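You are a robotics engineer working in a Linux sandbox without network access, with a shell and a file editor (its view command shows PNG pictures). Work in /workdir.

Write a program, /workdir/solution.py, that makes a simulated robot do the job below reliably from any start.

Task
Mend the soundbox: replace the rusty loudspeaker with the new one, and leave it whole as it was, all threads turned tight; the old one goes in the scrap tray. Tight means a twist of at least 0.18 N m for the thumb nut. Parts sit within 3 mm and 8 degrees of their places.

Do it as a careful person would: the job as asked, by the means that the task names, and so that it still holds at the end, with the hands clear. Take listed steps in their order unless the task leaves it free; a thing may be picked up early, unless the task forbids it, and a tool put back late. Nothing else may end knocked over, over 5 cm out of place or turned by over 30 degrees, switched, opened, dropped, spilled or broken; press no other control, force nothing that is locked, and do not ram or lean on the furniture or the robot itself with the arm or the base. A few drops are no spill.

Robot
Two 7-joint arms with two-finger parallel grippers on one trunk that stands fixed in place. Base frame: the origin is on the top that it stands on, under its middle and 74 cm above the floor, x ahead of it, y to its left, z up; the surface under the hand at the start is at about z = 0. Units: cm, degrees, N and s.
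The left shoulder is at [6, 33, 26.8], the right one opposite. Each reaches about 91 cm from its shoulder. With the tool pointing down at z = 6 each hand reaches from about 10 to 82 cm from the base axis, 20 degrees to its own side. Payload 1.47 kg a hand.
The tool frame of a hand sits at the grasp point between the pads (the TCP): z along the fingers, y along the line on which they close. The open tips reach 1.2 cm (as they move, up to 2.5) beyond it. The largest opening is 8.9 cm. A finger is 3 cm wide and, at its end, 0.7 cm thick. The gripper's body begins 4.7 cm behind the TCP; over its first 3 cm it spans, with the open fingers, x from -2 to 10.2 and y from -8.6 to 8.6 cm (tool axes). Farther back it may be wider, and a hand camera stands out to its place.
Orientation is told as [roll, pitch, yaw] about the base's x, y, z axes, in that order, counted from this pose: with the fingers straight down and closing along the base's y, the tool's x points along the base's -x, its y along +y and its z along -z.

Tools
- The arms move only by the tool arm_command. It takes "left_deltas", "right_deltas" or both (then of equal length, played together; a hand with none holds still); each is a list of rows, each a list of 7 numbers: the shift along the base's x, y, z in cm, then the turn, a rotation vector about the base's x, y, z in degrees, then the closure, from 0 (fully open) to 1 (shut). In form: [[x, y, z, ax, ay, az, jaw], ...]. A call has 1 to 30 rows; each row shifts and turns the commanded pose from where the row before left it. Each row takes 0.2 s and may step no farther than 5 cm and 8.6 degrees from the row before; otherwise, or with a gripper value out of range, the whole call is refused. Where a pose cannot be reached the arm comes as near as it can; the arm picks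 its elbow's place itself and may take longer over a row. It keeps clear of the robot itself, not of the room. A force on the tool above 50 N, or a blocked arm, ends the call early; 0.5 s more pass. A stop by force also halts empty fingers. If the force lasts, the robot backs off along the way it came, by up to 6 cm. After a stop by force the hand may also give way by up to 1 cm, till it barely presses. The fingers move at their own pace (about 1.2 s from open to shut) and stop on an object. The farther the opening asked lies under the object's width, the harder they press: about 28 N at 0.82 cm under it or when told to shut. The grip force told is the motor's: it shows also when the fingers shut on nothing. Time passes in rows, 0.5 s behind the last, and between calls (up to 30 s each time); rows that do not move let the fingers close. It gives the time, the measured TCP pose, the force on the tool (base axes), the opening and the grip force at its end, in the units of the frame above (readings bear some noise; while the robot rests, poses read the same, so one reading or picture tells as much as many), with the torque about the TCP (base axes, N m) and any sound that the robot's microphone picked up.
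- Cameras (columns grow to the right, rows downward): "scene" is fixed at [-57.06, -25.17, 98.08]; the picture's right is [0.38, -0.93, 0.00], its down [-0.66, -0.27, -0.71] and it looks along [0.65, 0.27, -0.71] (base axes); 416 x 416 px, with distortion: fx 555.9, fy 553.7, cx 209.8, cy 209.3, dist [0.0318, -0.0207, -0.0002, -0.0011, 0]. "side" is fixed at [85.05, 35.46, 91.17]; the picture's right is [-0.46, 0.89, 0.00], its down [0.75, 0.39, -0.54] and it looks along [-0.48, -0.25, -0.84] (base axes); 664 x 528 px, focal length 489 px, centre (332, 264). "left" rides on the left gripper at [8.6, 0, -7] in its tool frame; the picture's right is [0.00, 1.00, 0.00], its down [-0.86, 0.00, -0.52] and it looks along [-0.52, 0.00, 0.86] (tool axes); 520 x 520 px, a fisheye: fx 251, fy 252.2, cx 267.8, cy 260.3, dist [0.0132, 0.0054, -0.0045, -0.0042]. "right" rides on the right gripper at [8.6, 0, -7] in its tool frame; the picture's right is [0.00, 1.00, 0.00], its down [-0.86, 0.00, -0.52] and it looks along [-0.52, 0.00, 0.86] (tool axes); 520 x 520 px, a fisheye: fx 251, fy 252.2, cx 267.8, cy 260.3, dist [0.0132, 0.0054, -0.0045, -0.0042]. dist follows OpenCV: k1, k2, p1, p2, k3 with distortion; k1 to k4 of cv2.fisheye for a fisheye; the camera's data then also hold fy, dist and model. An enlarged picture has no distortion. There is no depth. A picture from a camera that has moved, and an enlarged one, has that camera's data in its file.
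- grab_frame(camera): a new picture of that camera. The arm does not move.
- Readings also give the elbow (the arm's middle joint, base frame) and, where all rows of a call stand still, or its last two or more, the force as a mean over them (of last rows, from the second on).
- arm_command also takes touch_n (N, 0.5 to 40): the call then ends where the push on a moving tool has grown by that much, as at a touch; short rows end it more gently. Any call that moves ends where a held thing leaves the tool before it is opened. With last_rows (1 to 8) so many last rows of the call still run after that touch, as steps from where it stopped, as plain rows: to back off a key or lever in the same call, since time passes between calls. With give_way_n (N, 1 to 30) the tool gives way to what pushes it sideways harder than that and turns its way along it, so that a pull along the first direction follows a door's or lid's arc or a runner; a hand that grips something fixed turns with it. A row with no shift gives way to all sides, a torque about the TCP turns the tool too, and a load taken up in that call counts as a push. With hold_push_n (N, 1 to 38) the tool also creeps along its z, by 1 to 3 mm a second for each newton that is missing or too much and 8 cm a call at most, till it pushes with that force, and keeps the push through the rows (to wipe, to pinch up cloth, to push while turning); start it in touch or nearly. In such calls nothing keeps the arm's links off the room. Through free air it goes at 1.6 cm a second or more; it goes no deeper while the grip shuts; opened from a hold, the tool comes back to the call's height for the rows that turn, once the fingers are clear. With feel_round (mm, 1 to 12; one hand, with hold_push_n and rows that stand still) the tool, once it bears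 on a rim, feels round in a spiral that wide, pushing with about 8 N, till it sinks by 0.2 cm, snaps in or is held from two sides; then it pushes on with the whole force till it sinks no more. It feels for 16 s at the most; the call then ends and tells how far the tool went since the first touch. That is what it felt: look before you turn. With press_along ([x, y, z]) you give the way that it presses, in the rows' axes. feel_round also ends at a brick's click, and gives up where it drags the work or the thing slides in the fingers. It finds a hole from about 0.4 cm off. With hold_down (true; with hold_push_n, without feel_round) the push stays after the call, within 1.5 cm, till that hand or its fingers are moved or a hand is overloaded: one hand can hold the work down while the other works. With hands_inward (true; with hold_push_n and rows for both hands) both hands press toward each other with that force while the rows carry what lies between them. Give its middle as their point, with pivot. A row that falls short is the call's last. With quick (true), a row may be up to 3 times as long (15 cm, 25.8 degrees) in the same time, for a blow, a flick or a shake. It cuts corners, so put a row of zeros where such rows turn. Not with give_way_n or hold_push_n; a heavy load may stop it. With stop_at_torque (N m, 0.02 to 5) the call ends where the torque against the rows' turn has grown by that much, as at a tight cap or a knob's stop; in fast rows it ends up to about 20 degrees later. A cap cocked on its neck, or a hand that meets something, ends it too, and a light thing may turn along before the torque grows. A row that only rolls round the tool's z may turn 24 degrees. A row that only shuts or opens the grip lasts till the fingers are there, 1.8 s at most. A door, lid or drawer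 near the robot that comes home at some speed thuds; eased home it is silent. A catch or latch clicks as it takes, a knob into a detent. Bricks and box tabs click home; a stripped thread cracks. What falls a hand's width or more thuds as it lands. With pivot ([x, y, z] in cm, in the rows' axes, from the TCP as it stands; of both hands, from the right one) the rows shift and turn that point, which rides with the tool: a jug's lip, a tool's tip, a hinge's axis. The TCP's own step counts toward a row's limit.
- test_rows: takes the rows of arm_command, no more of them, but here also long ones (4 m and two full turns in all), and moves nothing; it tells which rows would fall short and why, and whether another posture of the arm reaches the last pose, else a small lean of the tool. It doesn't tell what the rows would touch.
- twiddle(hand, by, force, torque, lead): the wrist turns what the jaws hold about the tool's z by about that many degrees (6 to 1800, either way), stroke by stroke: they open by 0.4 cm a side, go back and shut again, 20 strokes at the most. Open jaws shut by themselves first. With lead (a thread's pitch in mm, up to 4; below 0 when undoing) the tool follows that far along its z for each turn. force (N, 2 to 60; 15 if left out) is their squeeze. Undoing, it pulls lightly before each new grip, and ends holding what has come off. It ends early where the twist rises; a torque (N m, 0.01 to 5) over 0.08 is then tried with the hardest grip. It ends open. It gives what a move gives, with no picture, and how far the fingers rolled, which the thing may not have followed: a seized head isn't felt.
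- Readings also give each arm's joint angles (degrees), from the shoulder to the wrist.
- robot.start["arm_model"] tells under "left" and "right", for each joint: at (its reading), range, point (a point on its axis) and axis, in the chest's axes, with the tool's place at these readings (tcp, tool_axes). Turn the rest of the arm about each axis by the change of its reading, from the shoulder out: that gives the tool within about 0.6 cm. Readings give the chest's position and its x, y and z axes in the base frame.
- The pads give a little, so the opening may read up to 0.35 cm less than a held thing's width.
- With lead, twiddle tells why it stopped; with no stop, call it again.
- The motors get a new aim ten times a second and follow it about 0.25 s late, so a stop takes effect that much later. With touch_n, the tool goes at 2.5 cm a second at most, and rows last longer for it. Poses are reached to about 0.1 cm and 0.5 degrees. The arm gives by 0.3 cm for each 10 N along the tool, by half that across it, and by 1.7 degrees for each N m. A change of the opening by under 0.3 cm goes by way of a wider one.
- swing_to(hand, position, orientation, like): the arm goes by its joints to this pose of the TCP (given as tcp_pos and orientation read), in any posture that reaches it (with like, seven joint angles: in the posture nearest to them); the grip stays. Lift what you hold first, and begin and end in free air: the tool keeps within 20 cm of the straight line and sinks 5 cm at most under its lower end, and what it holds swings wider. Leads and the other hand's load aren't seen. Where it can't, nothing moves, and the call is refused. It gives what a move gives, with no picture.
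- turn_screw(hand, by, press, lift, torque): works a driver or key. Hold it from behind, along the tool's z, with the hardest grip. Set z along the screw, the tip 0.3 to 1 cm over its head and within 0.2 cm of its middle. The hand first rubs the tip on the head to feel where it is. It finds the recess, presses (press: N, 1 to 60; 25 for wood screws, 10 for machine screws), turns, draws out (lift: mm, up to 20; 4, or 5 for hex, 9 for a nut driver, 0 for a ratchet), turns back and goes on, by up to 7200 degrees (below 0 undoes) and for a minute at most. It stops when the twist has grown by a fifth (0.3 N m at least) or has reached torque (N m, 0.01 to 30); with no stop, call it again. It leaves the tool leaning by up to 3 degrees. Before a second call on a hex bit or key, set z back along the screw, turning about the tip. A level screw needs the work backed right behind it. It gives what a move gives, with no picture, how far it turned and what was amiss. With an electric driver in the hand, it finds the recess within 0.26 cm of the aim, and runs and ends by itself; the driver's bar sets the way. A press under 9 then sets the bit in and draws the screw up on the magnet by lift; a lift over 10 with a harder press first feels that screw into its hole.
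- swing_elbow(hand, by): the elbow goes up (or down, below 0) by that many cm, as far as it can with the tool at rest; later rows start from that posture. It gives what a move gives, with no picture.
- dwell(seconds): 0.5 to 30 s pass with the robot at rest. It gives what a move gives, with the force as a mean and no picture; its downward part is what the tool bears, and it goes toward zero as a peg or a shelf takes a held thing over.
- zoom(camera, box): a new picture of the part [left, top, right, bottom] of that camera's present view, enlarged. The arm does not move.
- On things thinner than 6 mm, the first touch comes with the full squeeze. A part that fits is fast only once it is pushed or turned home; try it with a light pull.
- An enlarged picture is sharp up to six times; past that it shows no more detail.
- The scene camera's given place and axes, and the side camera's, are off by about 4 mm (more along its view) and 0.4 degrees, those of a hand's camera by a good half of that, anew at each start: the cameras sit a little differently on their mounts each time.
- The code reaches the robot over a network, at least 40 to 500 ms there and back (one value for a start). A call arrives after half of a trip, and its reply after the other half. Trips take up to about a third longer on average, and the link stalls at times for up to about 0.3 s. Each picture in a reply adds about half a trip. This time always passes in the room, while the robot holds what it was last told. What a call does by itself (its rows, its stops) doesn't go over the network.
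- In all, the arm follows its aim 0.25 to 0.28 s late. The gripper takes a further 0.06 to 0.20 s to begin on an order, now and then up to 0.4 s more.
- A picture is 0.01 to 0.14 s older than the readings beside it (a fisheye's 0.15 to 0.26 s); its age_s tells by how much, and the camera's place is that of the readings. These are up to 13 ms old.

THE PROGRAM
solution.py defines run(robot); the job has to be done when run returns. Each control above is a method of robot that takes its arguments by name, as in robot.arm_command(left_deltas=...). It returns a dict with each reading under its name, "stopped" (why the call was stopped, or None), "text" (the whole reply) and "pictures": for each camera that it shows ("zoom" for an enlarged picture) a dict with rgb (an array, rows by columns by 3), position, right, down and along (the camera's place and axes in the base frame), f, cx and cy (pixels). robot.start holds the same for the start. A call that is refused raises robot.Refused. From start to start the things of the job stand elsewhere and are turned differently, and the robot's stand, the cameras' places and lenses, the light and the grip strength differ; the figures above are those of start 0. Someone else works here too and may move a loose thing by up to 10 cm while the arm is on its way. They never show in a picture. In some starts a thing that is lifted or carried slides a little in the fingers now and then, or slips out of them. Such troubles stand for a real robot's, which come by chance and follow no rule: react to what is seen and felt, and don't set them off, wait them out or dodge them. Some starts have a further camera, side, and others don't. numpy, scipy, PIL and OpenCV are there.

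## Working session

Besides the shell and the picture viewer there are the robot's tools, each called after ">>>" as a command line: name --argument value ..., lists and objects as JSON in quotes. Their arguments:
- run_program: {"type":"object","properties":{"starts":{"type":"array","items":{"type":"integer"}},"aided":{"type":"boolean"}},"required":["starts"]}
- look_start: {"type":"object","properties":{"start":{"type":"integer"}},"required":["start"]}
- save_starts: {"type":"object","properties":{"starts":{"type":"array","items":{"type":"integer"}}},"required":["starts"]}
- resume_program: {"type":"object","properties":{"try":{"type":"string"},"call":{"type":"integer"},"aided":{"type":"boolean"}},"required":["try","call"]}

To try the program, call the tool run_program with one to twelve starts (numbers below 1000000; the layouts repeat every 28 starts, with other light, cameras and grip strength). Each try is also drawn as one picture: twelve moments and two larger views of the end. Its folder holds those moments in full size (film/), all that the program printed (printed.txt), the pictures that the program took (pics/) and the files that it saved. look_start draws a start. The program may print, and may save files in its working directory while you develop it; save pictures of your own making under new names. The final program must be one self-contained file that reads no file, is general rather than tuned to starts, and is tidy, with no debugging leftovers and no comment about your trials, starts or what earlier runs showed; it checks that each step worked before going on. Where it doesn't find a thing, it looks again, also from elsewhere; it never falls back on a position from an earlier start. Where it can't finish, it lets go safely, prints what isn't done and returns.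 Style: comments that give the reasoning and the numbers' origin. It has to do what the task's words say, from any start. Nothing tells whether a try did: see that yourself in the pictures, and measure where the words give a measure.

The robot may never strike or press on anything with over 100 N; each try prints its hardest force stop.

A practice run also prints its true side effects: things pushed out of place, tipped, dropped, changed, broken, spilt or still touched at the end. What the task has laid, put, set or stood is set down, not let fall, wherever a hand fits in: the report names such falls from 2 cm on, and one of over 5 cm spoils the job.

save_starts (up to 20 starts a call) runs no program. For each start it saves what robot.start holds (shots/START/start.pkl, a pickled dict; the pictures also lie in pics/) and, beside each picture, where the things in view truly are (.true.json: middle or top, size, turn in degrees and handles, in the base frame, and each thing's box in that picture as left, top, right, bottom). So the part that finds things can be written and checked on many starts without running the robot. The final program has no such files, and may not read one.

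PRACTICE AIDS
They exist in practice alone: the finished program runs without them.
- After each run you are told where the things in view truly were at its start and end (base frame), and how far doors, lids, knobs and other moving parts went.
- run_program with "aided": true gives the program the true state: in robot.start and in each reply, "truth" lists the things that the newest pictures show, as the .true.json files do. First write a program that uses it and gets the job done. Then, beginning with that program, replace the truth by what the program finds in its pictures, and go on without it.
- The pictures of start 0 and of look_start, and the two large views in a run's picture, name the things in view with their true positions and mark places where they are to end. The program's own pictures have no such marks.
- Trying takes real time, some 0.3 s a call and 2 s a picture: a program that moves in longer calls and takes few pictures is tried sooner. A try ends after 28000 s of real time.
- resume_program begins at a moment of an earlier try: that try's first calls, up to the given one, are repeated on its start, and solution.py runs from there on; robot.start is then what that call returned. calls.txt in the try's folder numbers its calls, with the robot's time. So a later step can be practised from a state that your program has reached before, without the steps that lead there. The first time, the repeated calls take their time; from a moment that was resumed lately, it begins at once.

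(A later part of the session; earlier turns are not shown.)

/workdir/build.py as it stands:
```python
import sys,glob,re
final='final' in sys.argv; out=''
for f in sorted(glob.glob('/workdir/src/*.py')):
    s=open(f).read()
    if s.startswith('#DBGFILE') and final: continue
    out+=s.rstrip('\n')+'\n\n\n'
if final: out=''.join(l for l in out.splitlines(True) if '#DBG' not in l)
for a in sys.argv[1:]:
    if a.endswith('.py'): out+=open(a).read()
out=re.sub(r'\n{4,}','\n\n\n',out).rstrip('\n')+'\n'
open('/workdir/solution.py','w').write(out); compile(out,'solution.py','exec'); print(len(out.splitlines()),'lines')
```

>>> run_program --starts '[152,160]' --aided true

```text
start 152: the program ran to its end; ended at 1697 s after 574 calls; force stops 0; side effects: none; picture: runs/049_start152/film.png
truly, at the start (base frame, cm): speaker panel middle [19.3, -13.2, 4.5], turned -54.0 degrees; new loudspeaker middle [25.6, 21.3, 2.8], turned -110.0 degrees; rear cover middle [19.3, -13.2, 5.7], turned -54.0 degrees; thumb nut middle [15.8, -8.4, 8.0], turned -54.0 degrees; thumb nut middle [22.8, -17.9, 8.0], turned -54.0 degrees; pod scrap top [25.1, -47.2, 0.4], turned -109.0 degrees; leaflet middle [50.9, -8.2, 13.3], turned -94.0 degrees; scrap tray middle [25.1, -47.2, 1.5], turned -109.0 degrees; spares board middle [22.0, 16.0, 0.8], turned -117.0 degrees
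truly, at the end (base frame, cm): speaker panel middle [18.2, -14.6, 4.5], turned -44.0 degrees; new loudspeaker middle [25.6, 21.3, 2.8], turned -110.0 degrees; rear cover middle [18.2, -14.6, 5.8], turned -44.0 degrees; thumb nut middle [29.7, -1.8, 0.8], turned -108.0 degrees; thumb nut middle [22.4, -18.7, 8.0], turned -44.0 degrees; pod scrap top [25.1, -47.2, 0.4], turned -109.0 degrees; leaflet middle [50.9, -8.2, 13.3], turned -94.0 degrees; spares board middle [22.0, 16.0, 0.8], turned -117.0 degrees

start 160: the program ran to its end; ended at 831 s after 323 calls; force stops 0; side effects: none; picture: runs/049_start160/film.png
truly, at the start (base frame, cm): speaker panel middle [15.4, -11.9, 4.5], turned -94.0 degrees; new loudspeaker middle [15.7, 19.6, 2.5], turned -169.0 degrees; rear cover middle [15.4, -11.9, 5.7], turned -94.0 degrees; thumb nut middle [15.8, -6.0, 8.0], turned -94.0 degrees; thumb nut middle [15.0, -17.8, 8.0], turned -94.0 degrees; pod scrap top [22.0, -47.4, 0.4], turned -60.0 degrees; leaflet middle [39.5, -3.7, 13.3], turned -84.0 degrees; scrap tray middle [22.0, -47.4, 1.5], turned -60.0 degrees; spares board middle [11.9, 12.6, 0.8], turned -104.0 degrees
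truly, at the end (base frame, cm): speaker panel middle [15.0, -12.2, 4.5], turned -92.0 degrees; new loudspeaker middle [15.7, 19.6, 2.5], turned -169.0 degrees; rear cover middle [15.0, -12.2, 5.8], turned -92.0 degrees; thumb nut middle [14.0, -68.1, 0.8], turned 27.0 degrees; thumb nut middle [14.8, -18.1, 8.0], turned -92.0 degrees; pod scrap top [22.0, -47.4, 0.4], turned -60.0 degrees; scrap tray middle [22.0, -47.4, 1.5], turned -60.0 degrees; leaflet middle [39.5, -3.7, 13.3], turned -84.0 degrees; cooker lid middle [21.6, -110.7, 19.5], turned to -0.0 degrees (shut 0.0, open 95.0)
truly, parts that move: cooker lid turns from 0 (shut) to 95 (open) degrees: -0 at the start, -0 to -0 on the way, -0 at the end
```

```bash
cd /workdir && python3 build.py final; for s in 152 160; do grep "STEP\|SETBACK\|FEEL\|TEXT" runs/049_start$s/log.txt | cut -c1-330; done
```

```text
1567 lines
STEP
FEEL [-0.20 0.03 0.04] -> [-0.07 -0.10 -1.28 -0.13 0.24 -0.03] t 4 slid [0.01 0.00 0.05] panel [0.02 0.05 0.24] [0.1, 0.7, -0.2]
TEXT stopped in row 3 (right hand): it sank and bears again, or is held from two sides; the commanded pose is now the measured one ['the right tool went since the first touch: [0.05, -0.2, -1.32]']
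STEP
FEEL [0.15 0.22 0.08] -> [-0.07 -0.03 -1.23 0.23 0.17 0.03] t 6 slid [0.02 -0.00 -0.02] panel [-0.02 0.00 -0.01] [0.9, -0.5, 0.6]
TEXT stopped in row 3 (right hand): it sank and bears again, or is held from two sides; the commanded pose is now the measured one ['the right tool went since the first touch: [-0.32, -0.08, -1.29]']
SETBACK the thumb nut is stuck
FEEL [-0.09 0.16 0.06] -> [-0.08 -0.13 -1.26 0.29 -0.19 -0.05] t 6 slid [-0.00 -0.01 -0.01] panel [0.04 0.06 0.21] [0.6, -0.6, 0.8]
TEXT stopped in row 3 (right hand): it sank and bears again, or is held from two sides; the commanded pose is now the measured one ['the right tool went since the first touch: [-0.24, -0.23, -1.28]']
SETBACK the thumb nut is stuck
FEEL [-0.06 -0.10 -0.04] -> [-0.07 -0.10 -1.25 -0.06 -0.03 -0.08] t 7 slid [-0.01 0.00 0.01] panel [0.03 0.05 0.27] [0.7, 0.0, -0.2]
TEXT stopped in row 3 (right hand): it sank and bears again, or is held from two sides; the commanded pose is now the measured one ['the right tool went since the first touch: [-0.01, 0.01, 0.0]']
STEP
FEEL [-0.10 0.10 0.05] -> [-0.07 -0.01 -1.21 0.13 -0.08 0.07] t 5 slid [0.02 -0.00 -0.01] panel [-0.01 -0.01 -0.11] [0.1, 0.6, 0.8]
TEXT stopped in row 3 (right hand): it sank and bears again, or is held from two sides; the commanded pose is now the measured one ['the right tool went since the first touch: [-0.03, -0.11, -1.27]']
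SETBACK the thumb nut is stuck
FEEL [0.02 -0.12 -0.35] -> [0.04 -0.14 -1.25 0.04 0.15 -0.10] t 4 slid [-0.03 0.00 0.02] panel [-0.02 0.08 0.33] [-0.1, 0.6, 1.0]
TEXT stopped in row 3 (right hand): it sank and bears again, or is held from two sides; the commanded pose is now the measured one ['the right tool went since the first touch: [0.01, -0.09, -0.78]']
STEP
FEEL [0.04 0.37 0.03] -> [-0.03 0.04 -1.26 0.04 0.11 0.34] t 7 slid [-0.03 0.00 0.02] panel [-0.02 -0.06 -0.07] [-0.4, 0.4, 1.0]
TEXT stopped in row 3 (right hand): it sank and bears again, or is held from two sides; the commanded pose is now the measured one ['the right tool went since the first touch: [-0.34, -0.15, -1.29]']
STEP
FEEL [-0.04 0.10 0.02] -> [-0.06 -0.04 -1.29 -0.24 0.27 -0.09] t 4 slid [0.01 0.01 0.07] panel [0.04 0.01 0.17] [-0.3, -0.5, 0.2]
TEXT stopped in row 3 (right hand): it sank and bears again, or is held from two sides; the commanded pose is now the measured one ['the right tool went since the first touch: [-0.12, -0.1, -1.29]']
SETBACK the thumb nut is stuck
FEEL [-0.05 -0.10 -0.05] -> [-0.06 -0.15 -1.32 0.09 -0.10 -2.39] t 7 slid [0.01 -0.00 0.08] panel [0.02 0.09 0.33] [0.6, 0.9, 0.8]
TEXT stopped in row 3 (right hand): it sank and bears again, or is held from two sides; the commanded pose is now the measured one ['the right tool went since the first touch: [-0.02, 0.02, -0.06]']
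SETBACK the thumb nut is stuck
FEEL [0.01 -0.02 -0.06] -> [-0.05 -0.03 -1.24 0.16 -0.15 0.34] t 5 slid [0.04 -0.01 -0.04] panel [-0.02 0.01 -0.07] [0.1, -0.5, -0.1]
TEXT stopped in row 3 (right hand): it sank and bears again, or is held from two sides; the commanded pose is now the measured one ['the right tool went since the first touch: [0.0, -0.01, 0.0]']
SETBACK the thumb nut is stuck
FEEL [-0.17 -0.04 0.01] -> [0.25 -0.81 -1.24 0.44 -0.09 -0.11] t 17 slid [0.02 -0.01 0.01] panel [-0.21 0.51 2.92] [1.1, -4.8, 11.9]
TEXT None ['the right tool went since the first touch: [-0.44, -0.71, -0.04]']
SETBACK the thumb nut is stuck
STEP
FEEL [0.05 0.28 0.06] -> [-0.08 -0.03 -1.24 -0.00 0.01 -0.09] t 7 slid [0.08 -0.00 -0.06] panel [0.01 0.03 -0.06] [-0.4, 0.0, 0.1]
TEXT stopped in row 3 (right hand): it sank and bears again, or is held from two sides; the commanded pose is now the measured one ['the right tool went since the first touch: [-0.3, -0.18, -1.3]']
SETBACK the thumb nut is stuck
FEEL [0.23 -0.09 0.02] -> [0.06 -0.05 -1.17 0.09 -0.33 -0.39] t 19 slid [0.08 0.01 -0.19] panel [0.03 0.01 -0.05] [-1.6, -0.5, 2.9]
TEXT None ['the right tool went since the first touch: [-0.07, 0.1, -1.23]']
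STEP
FEEL [-0.01 0.02 -0.36] -> [0.00 -0.06 -1.29 0.11 0.01 -0.05] t 5 slid [-0.04 -0.00 0.06] panel [-0.03 0.04 0.35] [0.3, 0.7, 1.3]
TEXT stopped in row 3 (right hand): it sank and bears again, or is held from two sides; the commanded pose is now the measured one ['the right tool went since the first touch: [0.0, 0.0, 0.0]']
SETBACK the thumb nut is stuck
FEEL [0.03 -0.00 -0.34] -> [0.05 -0.19 -1.26 -0.07 0.20 -0.06] t 6 slid [-0.02 -0.00 0.02] panel [-0.06 0.14 0.72] [-2.4, 0.5, 1.9]
TEXT stopped in row 3 (right hand): it sank and bears again, or is held from two sides; the commanded pose is now the measured one ['the right tool went since the first touch: [-0.12, -0.01, 0.0]']
STEP
FEEL [-0.01 -0.15 0.03] -> [-0.02 -0.01 -1.28 -0.01 0.45 0.09] t 5 slid [-0.01 -0.00 0.01] panel [-0.02 0.00 0.12] [0.4, 0.4, 0.0]
TEXT stopped in row 3 (right hand): it sank and bears again, or is held from two sides; the commanded pose is now the measured one ['the right tool went since the first touch: [0.18, -0.09, -1.28]']
SETBACK the thumb nut is stuck
FEEL [0.10 0.11 0.05] -> [-0.04 0.00 -1.23 -0.13 0.91 0.02] t 4 slid [0.03 -0.00 -0.03] panel [-0.00 0.00 0.14] [0.6, 1.3, 0.5]
TEXT stopped in row 3 (right hand): it sank and bears again, or is held from two sides; the commanded pose is now the measured one ['the right tool went since the first touch: [-0.09, 0.08, -1.28]']
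STEP
FEEL [0.09 -0.06 0.07] -> [-0.07 0.03 -1.24 0.19 0.25 -0.03] t 5 slid [-0.00 -0.00 0.00] panel [-0.01 -0.01 -0.03] [-0.9, 0.2, 0.5]
TEXT stopped in row 3 (right hand): it sank and bears again, or is held from two sides; the commanded pose is now the measured one ['the right tool went since the first touch: [0.08, 0.06, -1.23]']
STEP
FEEL [0.25 0.07 0.05] -> [-0.11 -0.01 -1.25 -0.15 0.04 0.02] t 7 slid [-0.00 0.00 0.01] panel [-0.00 0.01 0.18] [1.5, -0.1, -0.3]
TEXT stopped in row 3 (right hand): it sank and bears again, or is held from two sides; the commanded pose is now the measured one ['the right tool went since the first touch: [-0.14, 0.27, -1.3]']
STEP
FEEL [0.01 0.02 -0.58] -> [-0.03 -0.01 -1.26 0.50 0.10 -0.22] t 5 slid [0.00 -0.01 0.03] panel [-0.03 -0.00 0.07] [-2.0, 1.9, -0.1]
TEXT stopped in row 3 (right hand): it sank and bears again, or is held from two sides; the commanded pose is now the measured one ['the right tool went since the first touch: [-0.04, 0.02, -0.02]']
STEP
FEEL [-0.25 0.11 0.04] -> [-0.08 -0.01 -1.25 0.04 -0.10 0.03] t 5 slid [-0.01 0.00 0.01] panel [0.00 -0.01 0.13] [0.3, 0.9, 1.0]
TEXT stopped in row 3 (right hand): it sank and bears again, or is held from two sides; the commanded pose is now the measured one ['the right tool went since the first touch: [-0.08, -0.19, -1.28]']
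```

```bash
cd /workdir && ls && wc -l src/*.py
```

```text
aimstat.py
alltruth.py
build.py
cal1.py
cal2.py
col1.py
dev.py
ed.py
explib.py
fd2.py
fd3.py
fitdims.py
fits.py
keep
ls_truth.py
mont.py
nutdim.py
nutfit.py
ortho.py
pics
replay.py
run_aim.py
run_begin.py
run_drop.py
run_drop2.py
run_feel.py
run_nut.py
run_top.py
run_x.py
runs
rv.py
shots
solution.py
src
start0
summ.py
t3.py
t_hub.py
t_nutmodel.py
t_pan.py
t_pan2.py
t_search.py
t_spots.py
t_tray.py
tile.py
twi.py
v
  178 src/a_geo.py
  169 src/b_view.py
  172 src/c_things.py
  232 src/d_arm.py
  308 src/e_job.py
  518 src/f_work.py
   32 src/z_dbg.py
 1609 total
```

```bash
cd /workdir && cat src/f_work.py
```

```text
# ---------------------------------------------------------------------------------------------------------------------
# The job
# ---------------------------------------------------------------------------------------------------------------------

PITCH = 0.8  # of the nuts' thread, in mm
# N m. 0.18 is asked for; jolts in the wrist can end a stroke up to 0.07 early, and the pads slip at about 0.5.
TIGHT, FIRM = 0.26, 0.35
STROKE = 90
TURNS = 9  # at the most; the thread has between six and seven
THREAD_LENGTH = 0.45  # a nut drops freely down its stud till it is this far over its seat

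# Places (x, y, turn) on the tray's floor of 19 x 12 that leave the speaker's 13.4 x 5 at least 1 cm of room.
IN_TRAY = [(0, 0, 0), (0, 0, 20), (0, 0, -20), (1.5, 1.5, 0), (1.5, -1.5, 0), (-1.5, 1.5, 0), (-1.5, -1.5, 0)]

# Where to aim next when a part lands on the studs' tips: again at the middle, then on ever wider rings around it.
AIMS = [(0, 0)] * 3 + [tuple(radius * heading(angle + turn)) for radius, turn in ((0.07, 0), (0.12, 45), (0.17, 0), (0.23, 45))
                       for angle in (0, 180, 90, 270)]

# A nut tips from its head onto its rim once turned by 70 degrees, and from its rim onto its hub once turned by 20. At a
# pitch of 45 the corners of the pads still reach down to it, and at -34 the camera still clears the table.
GRIP_PITCH, RELEASE_PITCH = 45, -34
PAD_CORNER, PAD_TIP = (1.1, 0, -2.3), (0, 0, -2.15)


class Mender(Bench):
    """Takes the soundbox apart and builds it up again with one hand, looking before and after each step."""

    def __init__(self, robot):
        super().__init__(robot)
        self.places = dict(self.built)
        self.places[self.new] = self.places[self.old]
        self.label = None
        self.lost = None  # a part that has slipped out of the fingers, till it is fit to be picked up again
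        self.rolling = None  # the point of the pads at which a nut is held to be rolled over
        self.failed_grips, self.failed_spots = [], []

    def steps(self):
        """What is to be done, in the order of the leaflet: (what it is for, how, with which part)."""
        return [("take off the", self.take_off, part) for part in (*self.nuts, self.cover, self.strap)] + [
            ("scrap the", self.scrap, self.old)] + [
            ("fit the", self.build_in, part) for part in (self.new, self.strap, self.cover, *self.nuts)]

    # -----------------------------------------------------------------------------------------------------------------
    # Taking hold
    # -----------------------------------------------------------------------------------------------------------------

    def grips(self, part):
        """The hand poses that hold a part across its width, the handiest first."""
        middle = part.pose @ pose((0, 0, part.grip))
        if part in self.built:
            middle = pose(middle[:3, 3], yaw_of(self.panel.pose if part in self.nuts else middle))
            return sorted((middle, middle @ pose(yaw=180)), key=self.awkwardness)
        options = []
        # Where something is in the way, the hand may shift along the pads, or lean about the line on which they close.
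        leans = [(0, 0)] + [(lean, 0.4) for lean in (0, 18, -18, 33, -33)]
        for turn, shift, (lean, lift) in product(range(0, 360, part.symmetry), (0, 0.6, -0.6), leans):
            grip = middle @ pose(yaw=turn) @ pose((shift, 0, 0)) @ pitched(lean, (0, 0, -1.8)) @ pose((0, 0, lift))
            cost = self.awkwardness(grip) + 2 * (abs(shift) + lift) + abs(lean) / 8 + max(0, tilt_of(grip) - 25) / 4
            cost += 8 * min(self.obstruction(grip, part.width + 1.8, part), 2)
            cost += 4 * sum(norm(six_of(inv(failed) @ grip) / [1, 1, 1, 20, 20, 50]) < 1 for failed in self.failed_grips)
            if part not in (self.old, *self.nuts):
                cost += self.seats(part, inv(pose((0, 0, part.grip), turn)))[0][0]
            options.append((cost, grip))
        return [grip for _, grip in sorted(options, key=lambda option: option[0])[:12]]

    def seats(self, part, held):
        """The ways a held part can go on the panel, as (cost, place), the best first. End for end costs a new grip."""
        options = []
        for turn in range(0, 360, part.symmetry):
            place = self.places[part] @ pose(yaw=turn)
            hand = self.panel.pose @ place @ inv(held)
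            # The panel is measured best with the camera over its middle line.
            askew = abs(wrap(yaw_of(hand) - yaw_of(self.panel.pose), 180)) / 20
            options.append((self.awkwardness(hand) + (askew if part in self.nuts else 1.2 * (turn > 0)), place))
        return sorted(options, key=lambda option: option[0])

    def approach(self, part):
        """Brings the open fingers down around a part, following it if it has been moved."""
        arm = self.arm
        for _ in range(5):
            if part in self.built:
                self.view_panel()
            _, grip = self.go([(grip @ pose((0, 0, 7 if part in self.built else 10)), grip) for grip in self.grips(part)])
            arm.spread(part.width + 1.8)
            offset = inv(part.pose) @ grip
            for height in (2.5, 0):
                expected = part.pose
                view = self.enlarged(part.corners(part.pose, 1.2))
                if not self.check(part, view):
                    arm.rise(self.travel_height() + 4)
                    self.find([self.panel] * (part in self.built) + [part], [arm])
                    break
                if norm(part.pose[:3, 3] - expected[:3, 3]) > 1.5:
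                    break
                if height and part in (self.old, self.new) and self.is_reversed(part, view):
                    part.pose = part.pose @ pose(yaw=180)
                    break
                grip = part.pose @ offset if part not in self.nuts else pose(part.pose[:3, 3] - expected[:3, 3]) @ grip
                if part in self.built or tilt_of(grip) < 3:
                    grip = pose(grip[:3, 3], yaw_of(grip))
                if arm.move(grip @ pose((0, 0, height)), step=0.5 if height else 0.25, touch_n=5):
                    self.failed_grips.append(grip)
                    arm.move(arm.pose @ pose((0, 0, 4)), step=1)
                    break
            else:
                arm.settle(grip, 0.07)
                return
        raise Setback(f"the fingers could not get around the {part.name}")

    def is_reversed(self, speaker, view):
        """Nothing but the label on its magnet tells a speaker's ends apart; they are counted as the old one's were."""
        x, y = np.meshgrid(np.linspace(-1.2, 1.2, 48), np.linspace(-0.5, 0.5, 20))
        light = view.at(view.project(apply(speaker.pose, np.dstack([x, y, 0 * x + speaker.size[2]]))), view.tints)[..., 2]
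        label = cv2.GaussianBlur(light, (0, 0), 0.8) - cv2.GaussianBlur(light, (0, 0), 3)
        if self.label is None:
            self.label = label[2:-2, 2:-2]
        same, turned = (cv2.matchTemplate(image, self.label, cv2.TM_CCOEFF_NORMED).max() for image in (label, cv2.flip(label, -1)))
        log("   label", r2([same, turned]))  #DBG
        return turned > same + 0.05

    def take(self, part):
        """Picks up a part from wherever it is, and lifts it clear of the work."""
        if self.carried is part:
            return
        self.approach(part)
        arm, held = self.arm, inv(self.arm.pose) @ part.pose
        if part in self.nuts and part in self.built and not self.undo_nut():
            raise Setback("the thumb nut did not come off")
        arm.spread(0)
        if abs(arm.gap - part.width) > 0.4:
            arm.spread(part.width + 2.2)
            raise Setback(f"the fingers missed the {part.name}")
        held[1, 3] = 0
        self.carried, self.held = part, held
        self.built.pop(part, None)
        self.lift()
        self.measure_hold()

    def lift(self):
        """Lifts the part in the hand clear of the work. One that holds fast, as a nut in its thread does, is left there."""
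        arm, part, start = self.arm, self.carried, self.arm.pose
        if arm.rise(self.travel_height(), touch_n=10):
            arm.move(start, step=0.5, touch_n=12)
            self.let_go()
            if norm((self.panel.pose @ self.places[part] - part.pose)[:2, 3]) < 1:
                self.built[part] = self.places[part]
            raise Setback(f"the {part.name} is stuck")

    def measure_hold(self):
        """Finds how the part sits in the hand, for it can slide along the pads. Returns whether it could be made out."""
        part, arm = self.carried, self.arm
        if arm.gap < part.width - 0.6:
            raise Setback(f"the {part.name} has slipped out of the fingers")
        expected = arm.pose @ self.held
        view = self.enlarged(part.corners(expected, 0.6))
        slides = [(0, 0, 0)] + [(x, z, 0) for x in (-0.8, -0.4, 0, 0.4, 0.8) for z in (0, -0.5) if x or z]
        slides += [(0, 0, pitch) for pitch in (-14, -7, 7, 14)] * (part not in self.nuts)
        guesses = [arm.pose @ nudge([x, 0, z, 0, pitch, 0]) @ self.held for x, z, pitch in slides]
        freedom = (0.5, 0.15, 0.4, 1, 5, 2)
        if part in self.nuts:
            guesses, freedom = [T @ pose(yaw=yaw) for T in guesses for yaw in (0, 15)], (0.4, 0.4, 0.15, 1.5, 1.5, 8)
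        T, edges = best_fit(view, part, guesses, freedom, [(self.panel, self.panel.pose)])
        log_fit(self, view, part, T, edges, tag="held")  #DBG
        if edges < 0.45:
            return False
        self.held, part.pose = inv(view.hand) @ T, T
        log("   held", r2(six_of(self.held)))  #DBG
        return True

    def confirm_hold(self):
        """A part that has turned so far in the fingers that it can't be measured is laid down to be gripped anew."""
        part = self.carried
        if not self.measure_hold():
            self.put_aside(part)
            raise Setback(f"the {part.name} has turned in the fingers")

    def let_go(self):
        part, arm = self.carried, self.arm
        part.pose, self.carried = arm.pose @ self.held, None
        arm.spread(part.width + 1.6)

    def stroke(self, by, **options):
        """Turns the nut between the fingers by one stroke; returns why that ended.

        Left to itself the wrist would roll on to its end, where the elbow swings out and the camera meets the arm's
        base. So the open fingers first go back, by whole flats of the nut, till the stroke lies about the roll 0.
        """
        arm = self.arm
        arm.closure = closure_for(self.nuts[0].width + 1.2)
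        flats = round((by / 2 - arm.polar(arm.pose)[2]) / 30)
        arm.play(np.r_[np.zeros((1, 6)), np.tile([0, 0, 0, 0, 0, math.copysign(7.5, flats)], (4 * abs(flats), 1))])
        return arm.call("twiddle", hand=arm.name, by=by, lead=math.copysign(PITCH, by), **options)

    def undo_nut(self):
        """Unscrews the nut, with a pull of 6 N after each turn: a free nut drags with 2 at most, the box lifts at 11."""
        arm = self.arm
        for _ in range(TURNS):
            for _ in range(360 // STROKE):
                if stopped := self.stroke(-STROKE):
                    return "come off" in stopped
            arm.spread(0)
            start = arm.pose
            if not arm.move(raised(start, 0.6), step=0.08, touch_n=6):
                return True
            arm.move(start, step=0.1)
        return False

    def tighten_nut(self):
        """Runs the nut down, nips it up, and makes sure that it then stands against the torque instead of turning on."""
        nipped = False
        for _ in range(TURNS * 360 // STROKE):
            stopped = self.stroke(STROKE, torque=TIGHT)
            if "rose to the torque" in stopped:
                if nipped and self.readings["fingers rolled"] < 30:
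                    return True
                self.stroke(STROKE, torque=FIRM)
                nipped = True
            elif stopped:
                break
        return False

    # -----------------------------------------------------------------------------------------------------------------
    # Setting down
    # -----------------------------------------------------------------------------------------------------------------

    def set_down(self, targets):
        """Lowers the part in the hand at the first of the target poses that can be reached, till it rests, and lets go."""
        arm, part = self.arm, self.carried
        hands = [T @ inv(self.held) for T in targets]
        _, hand = self.go([(at_height(hand, self.travel_height()), hand) for hand in hands])
        target = hand @ self.held
        self.measure_hold()
        if part in self.nuts:
            target = pose(target[:3, 3], yaw_of(part.pose))
        hand = target @ inv(self.held)
        if not arm.move(at_height(hand, arm.pose[2, 3]), raised(hand, 0.7), step=0.5, touch_n=4):
            arm.move(raised(hand, -0.25), step=0.1, touch_n=2.5)
        # An early touch comes either from a part that has slid in the fingers, or from something under it.
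        if arm.pose[2, 3] > hand[2, 3] + 0.6 and self.measure_hold() and part.corners(part.pose)[:, 2].min() > target[2, 3] + 0.6:
            self.failed_spots.append(target[:2, 3])
            raise Setback(f"something is in the way under the {part.name}")
        if arm.gap < part.width - 0.6:
            raise Setback(f"the {part.name} has slipped out of the fingers")
        self.let_go()
        arm.rise(hand[2, 3] + 10)
        # Till it is seen to lie flat, the part counts as lost.
        lost, self.lost = self.lost, part
        if not self.check(part):
            self.find([part], [arm])
        if tilt_of(part.pose) > 8:
            raise Setback(f"the {part.name} does not lie flat")
        self.lost = lost

    def free_spots(self, part, pitch=0, turn=0):
        """Poses on bare table for the part in the hand: in easy reach, near the panel, with room to pitch or turn the hand."""
        arm, table, rows = self.arm, self.table, np.linspace(-1, 1, 5)[:, None]
        self.wide(arm.name)
        lying = [thing for thing in self.things if thing not in self.built and thing is not part]
        room = table.distance(~table.bare | table.under([thing for thing in lying if thing.size[1] > 3], 0.5))
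        headroom = table.distance(table.hidden(self.things))
        others = np.concatenate([apply(thing.pose, rows * [thing.size[0] / 2 - 1, 0, 0])[:, :2] for thing in lying]
                                + [[spot] for spot in self.failed_spots] + [[arm.other.pose[:2, 3]]])

        xy = table.points[::2, ::2, :2].reshape(-1, 2)
        distance = norm(xy - arm.shoulder, axis=1)
        wrist = distance - (pitched(pitch) @ WRIST)[0, 3]
        xy = xy[(room(xy) > 4) & (np.minimum(distance, wrist) > 20) & (np.maximum(distance, wrist) < 68)]
        cost = np.maximum(10 - room(xy), 0) / 2 + norm(xy - self.panel.pose[:2, 3], axis=1) / 15
        cost += np.maximum(8 - norm(xy[:, None] - others, axis=2).min(1), 0)
        cost += np.maximum(22 - norm(xy - arm.other.pose[:2, 3], axis=1), 0) / 4
        # The mast stands at the origin, and the gap between it and an arm's base is hardly wider than the hand.
        cost += np.maximum(22 - norm(xy, axis=1), 0) / 2 + np.maximum(14 - xy[:, 0], 0) / 2
        # The hand travels lower than the leaflet's top, and its camera stands out by 12.6.
        for start in (arm.pose[:2, 3], self.panel.pose[:2, 3]):
            cost += 2 * np.maximum(12.6 - headroom(np.linspace(start, xy, 12)), 0).mean(0)

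        options = []
        # Only at a roll of 0 does the hand pitch in the arm's own plane; at others the elbow would swing out.
        for index, roll in product(np.argsort(cost)[:150], [0] if pitch else range(-90, 91, 30)):
            hand = arm.from_polar(*arm.polar(pose((*xy[index], 0)))[:2], part.grip, roll)
            T, leaning = pose((*xy[index], 0), yaw_of(hand @ self.held)), hand @ pose(yaw=turn) @ pitched(pitch)
            line = np.r_[apply(T, rows * [part.size[0] / 2 - 1, 0, 0]), apply(leaning, (rows + 1) * [0, 0, 8])][:, :2]
            around = min(room(line).min(), norm(line[:, None] - others, axis=2).min() - 3) - part.size[1] / 2
            if around > 1 and not (pitch and (arm.clearance(leaning, table) < 0 or headroom(line).min() < 9)):
                options.append((cost[index] + max(0, 3.5 - around) + max(map(self.awkwardness, (hand, leaning))), T))
        if not options:
            self.change_viewpoint([arm], ~table.bare)
            raise Setback(f"there is no room for the {part.name}")
        best = [T for _, T in sorted(options, key=lambda option: option[0])[:120]]
        return best[::math.ceil(len(best) / 12)]

    def put_aside(self, part, pitch=0, turn=0):
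        self.take(part)
        self.set_down(self.free_spots(part, pitch, turn))

    def take_off(self, part):
        # A nut that has slipped has already been stood on open table.
        if part in self.built or self.carried or part not in self.nuts:
            self.put_aside(part)

    def scrap(self, part):
        """Lays the old speaker in the tray. The tray is measured from beside it, where the speaker does not hide it."""
        self.take(part)
        for _ in range(3):
            targets = [self.tray.pose @ pose((x, y, 0.4), turn + skew) for turn in (0, 180) for x, y, skew in IN_TRAY]
            targets.sort(key=lambda T: self.awkwardness(T @ inv(self.held)) + norm(six_of(inv(self.tray.pose) @ T)[:2]) / 2
                         + abs(wrap(yaw_of(T) - yaw_of(self.tray.pose), 180)) / 20)
            hands = [T @ inv(self.held) for T in targets]
            self.go([(at_height(hand @ pose((x, 0, 0)), self.travel_height() + 1), hand) for hand in hands for x in (6, 0)])
            expected = self.tray.pose
            if not self.check(self.tray):
                self.find([self.tray], [self.arm])
            elif norm(self.tray.pose[:2, 3] - expected[:2, 3]) < 1.5:
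                break
        self.set_down([self.tray.pose @ inv(expected) @ T for T in targets])
        if not self.is_scrapped():
            raise Setback(f"the {part.name} is not in the tray")

    def is_scrapped(self):
        self.arm.rise(CLEAR + 10)
        if not self.check(self.tray):
            self.find([self.tray, self.old], [self.arm])
        return (abs(self.old.corners(inv(self.tray.pose) @ self.old.pose)[:4]) < (10, 6.5, 2)).all()

    # -----------------------------------------------------------------------------------------------------------------
    # Building in
    # -----------------------------------------------------------------------------------------------------------------

    def onto_studs(self, part):
        """Lowers the part in the hand over the studs and down to its seat; returns its place on the panel."""
        arm, tips = self.arm, STUD_TOP - part.plate - part.seat
        places = [place for _, place in self.seats(part, self.held)]
        hands = [self.panel.pose @ place @ inv(self.held) for place in places]
        _, chosen = self.go([(at_height(hand, self.travel_height()), hand) for hand in hands])
        place = next(place for place, hand in zip(places, hands) if hand is chosen)

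        def hand(height, aim=(0, 0)):
            return self.panel.pose @ pose((*aim, height)) @ place @ inv(self.held)

        for aim in AIMS:
            self.confirm_hold()
            if part in self.nuts:
                place = pose(place[:3, 3], yaw_of(inv(self.panel.pose) @ part.pose))
            if not self.check(self.panel) or norm(hand(0)[:2, 3] - arm.pose[:2, 3]) > 3:
                self.view_panel(z=self.travel_height() + 2)
                raise Setback("the panel is not where it was")
            clear = at_height(hand(0, aim), max(arm.pose[2, 3], hand(tips + 0.8)[2, 3]))
            if not arm.move(clear, hand(tips + 0.25, aim), step=0.5, touch_n=5):
                arm.settle(hand(tips + 0.25, aim), 0.04)
                touched = arm.move(hand(tips - 0.6, aim), step=0.1, touch_n=3)
                log("   AIM", part.name, r2(aim), "off", r2(six_of(inv(hand(tips)) @ arm.pose)), touched)  #DBG
                if arm.pose[2, 3] < hand(tips - 0.35)[2, 3]:
                    break
            arm.rise(hand(tips + 1.2)[2, 3])
        else:
            raise Setback(f"the {part.name} does not go over the studs")

        rest = THREAD_LENGTH if part in self.nuts else 0
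        for _ in range(5):
            # A stud that rubs in its hole may end a move early.
            if arm.pose[2, 3] > hand(rest + 0.8)[2, 3] and arm.move(hand(rest + 0.5, aim), step=0.4, touch_n=7):
                continue
            arm.move(hand(rest - 0.25, aim), step=0.1, touch_n=4)
            log("   SEAT", part.name, r2(six_of(inv(hand(rest)) @ arm.pose)))  #DBG
            self.measure_hold()
            if arm.pose[2, 3] < hand(rest + 0.2)[2, 3]:
                return place
        raise Setback(f"the {part.name} does not go down to its seat")

    def build_in(self, part):
        if not (part in self.built and self.is_seated(part)):
            self.take(part)
            if part not in self.nuts and abs(yaw_of(self.seats(part, self.held)[0][1])) > 90:
                # To go in the way round it was, it has to be held from the other side.
                self.put_aside(part, turn=180)
                self.take(part)
            self.built[part] = self.onto_studs(part)
        if part in self.nuts:
            # The wrist turns about its own axis, so a nut that has slid in the fingers is gripped anew.
            if self.carried and (norm(self.held[:3, 3] + [0, 0, part.grip]) > 0.3 or tilt_of(self.held) > 4):
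                self.let_go()
            if self.carried is None:
                self.approach(part)
            self.carried = None
            tight = self.tighten_nut()
            self.arm.spread(part.width + 1.6)
            if not tight:
                raise Setback("the thumb nut did not come tight")
        elif self.carried:
            self.let_go()
        self.arm.rise(CLEAR + 4)
        if not self.is_seated(part):
            raise Setback(f"the {part.name} does not sit in its place")

    def is_seated(self, part):
        """Looks whether a part lies in its place on the panel, well within the 3 mm and 8 degrees allowed."""
        view = self.view_panel()
        if not (self.check(part, view) or self.check(part)):
            return False
        error = inv(self.panel.pose @ self.built[part]) @ part.pose
        log("   SEATED", part.name, r2(six_of(error)))  #DBG
        return norm(error[:2, 3]) < 0.25 and abs(error[2, 3]) < 0.25 and tilt_of(error) < 4

    # -----------------------------------------------------------------------------------------------------------------
    # When something goes wrong
    # -----------------------------------------------------------------------------------------------------------------

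    def recover(self):
        """Gets the hand clear of the work, and looks for the part that it held if that is gone."""
        part, arm = self.carried, self.arm
        if part is not None and arm.gap < part.width - 0.6:
            part.pose = pose((*arm.pose[:2, 3], 0), yaw_of(arm.pose @ self.held))
            self.lost, self.carried, self.rolling = part, None, None
        if self.carried:
            self.lift()
        elif arm.closure == 1:
            arm.spread(arm.gap + 1.6)
        arm.rise(self.travel_height())
        if self.lost and not self.carried:
            self.look_down_for(self.lost)
        if self.lost in self.nuts:
            self.stand_up(self.lost)
        self.lost = None

    def look_down_for(self, part):
        arm = self.arm
        arm.rise(CLEAR + 8)
        arm.move(pose(arm.pose[:3, 3], yaw_of(arm.pose)))
        arm.spread(8.85)
        self.find([part], [arm])

    def stand_up(self, nut):
        """A nut may fall on its rim or its head. It is taken to open table, where its height tells, and rolled over."""
        if not self.carried and norm(six_of(inv(self.panel.pose @ self.places[nut]) @ nut.pose)[:5] / [1, 1, 3, 30, 30]) < 0.4:
            # It has dropped onto its stud, and may have caught the thread.
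            self.built[nut] = self.places[nut]
            return
        in_the_open = room_to_pitch = False
        for _ in range(12):
            # The shape is fitted upright, so that a nut on its head seems sunk into the table by its hub's 0.5 or more.
            tilt, on_head = tilt_of(nut.pose), nut.pose[2, 3] < -0.42
            if self.rolling:
                self.tip_out(nut)
                in_the_open, room_to_pitch = True, False
            elif not self.carried and 70 < tilt < 110:
                self.grip_to_roll(nut, yaw_of(nut.pose[:, 2:]), 180, PAD_TIP, 0)
            elif self.carried or tilt > 8 or not in_the_open or on_head and not room_to_pitch:
                self.put_aside(nut, GRIP_PITCH)
                in_the_open = room_to_pitch = True
            elif on_head:
                self.grip_to_roll(nut, yaw_of(nut.pose), 30, PAD_CORNER, GRIP_PITCH)
            else:
                return
        raise Setback("the thumb nut could not be stood up")

    def grip_to_roll(self, nut, yaw, period, point, pitch):
        """Picks a nut up with a point of the pads, at the roll nearest to 0, so that it is rolled on and never back."""
        arm, middle = self.arm, apply(nut.pose, NUT_MIDDLE)
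        bearing, distance, roll = arm.polar(pose(middle, yaw))
        grip = arm.from_polar(bearing, distance, middle[2], wrap(roll, period)) @ pitched(pitch) @ inv(pose(point))
        self.go([(at_height(grip, CLEAR + 2), grip)])
        if not pitch and self.check(nut):
            grip = pose(apply(nut.pose, NUT_MIDDLE) - middle) @ grip
        arm.spread(nut.width + 1.4)
        log("   TIP", r2(apply(nut.pose, NUT_MIDDLE)), pitch, round(arm.polar(grip)[2]))  #DBG
        if arm.move(raised(grip, 1), step=0.5, touch_n=4) or arm.move(grip, step=0.1, touch_n=2.5):
            arm.move(raised(arm.pose, 0.2))
        arm.spread(0)
        if abs(arm.gap - nut.width) > 0.4:
            arm.spread(nut.width + 1.4)
            raise Setback("the fingers missed the thumb nut")
        self.carried, self.held, self.rolling = nut, inv(arm.pose) @ nut.pose, point
        arm.rise(self.travel_height())

    def tip_out(self, nut):
        """Sets the nut down on open table with the hand pitched the other way."""
        arm, point = self.arm, self.rolling
        middles = [arm.from_polar(*arm.polar(T)[:2], nut.width / 2, 0) for T in self.free_spots(nut, RELEASE_PITCH)]
        _, hand = self.go([(at_height(T, self.travel_height()), T @ pitched(RELEASE_PITCH) @ inv(pose(point))) for T in middles])
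        arm.move(at_height(hand, arm.pose[2, 3]))
        if not arm.move(raised(hand, 1), step=0.5, touch_n=4):
            arm.move(raised(hand, -0.8), step=0.15, touch_n=2.5)
        nut.pose, self.carried, self.rolling = pose([*apply(hand, point)[:2], 0]), None, None
        arm.spread(nut.width + 1.4)
        self.look_down_for(nut)

    def withdraw(self):
        """Lays down what is still in the hand, and lifts the hand away from the work."""
        try:
            if self.rolling:
                self.tip_out(self.carried)
            elif self.carried:
                self.put_aside(self.carried)
        except (Setback, self.robot.Refused) as trouble:
            print(f"The hand could not be emptied: {trouble}.")
        self.arm.rise(30)


def run(robot):
    mender = Mender(robot)
    steps = [("find the", lambda _: mender.begin(), mender.panel), *mender.steps()]
    for index, (verb, action, part) in enumerate(steps):
        log("STEP", verb, part.name)  #DBG
        for attempt in range(12):
            try:
                if attempt:
                    mender.recover()
                action(part)
                break
            except (Setback, robot.Refused) as trouble:
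                print(f"Trying to {verb} {part.name}: {trouble}.")
                log("SETBACK", trouble)  #DBG
        else:
            print("Not done: " + "; ".join(f"{verb} {part.name}" for verb, _, part in steps[index:]) + ".")
            break
    else:
        print("The soundbox is mended.")
    mender.withdraw()
```

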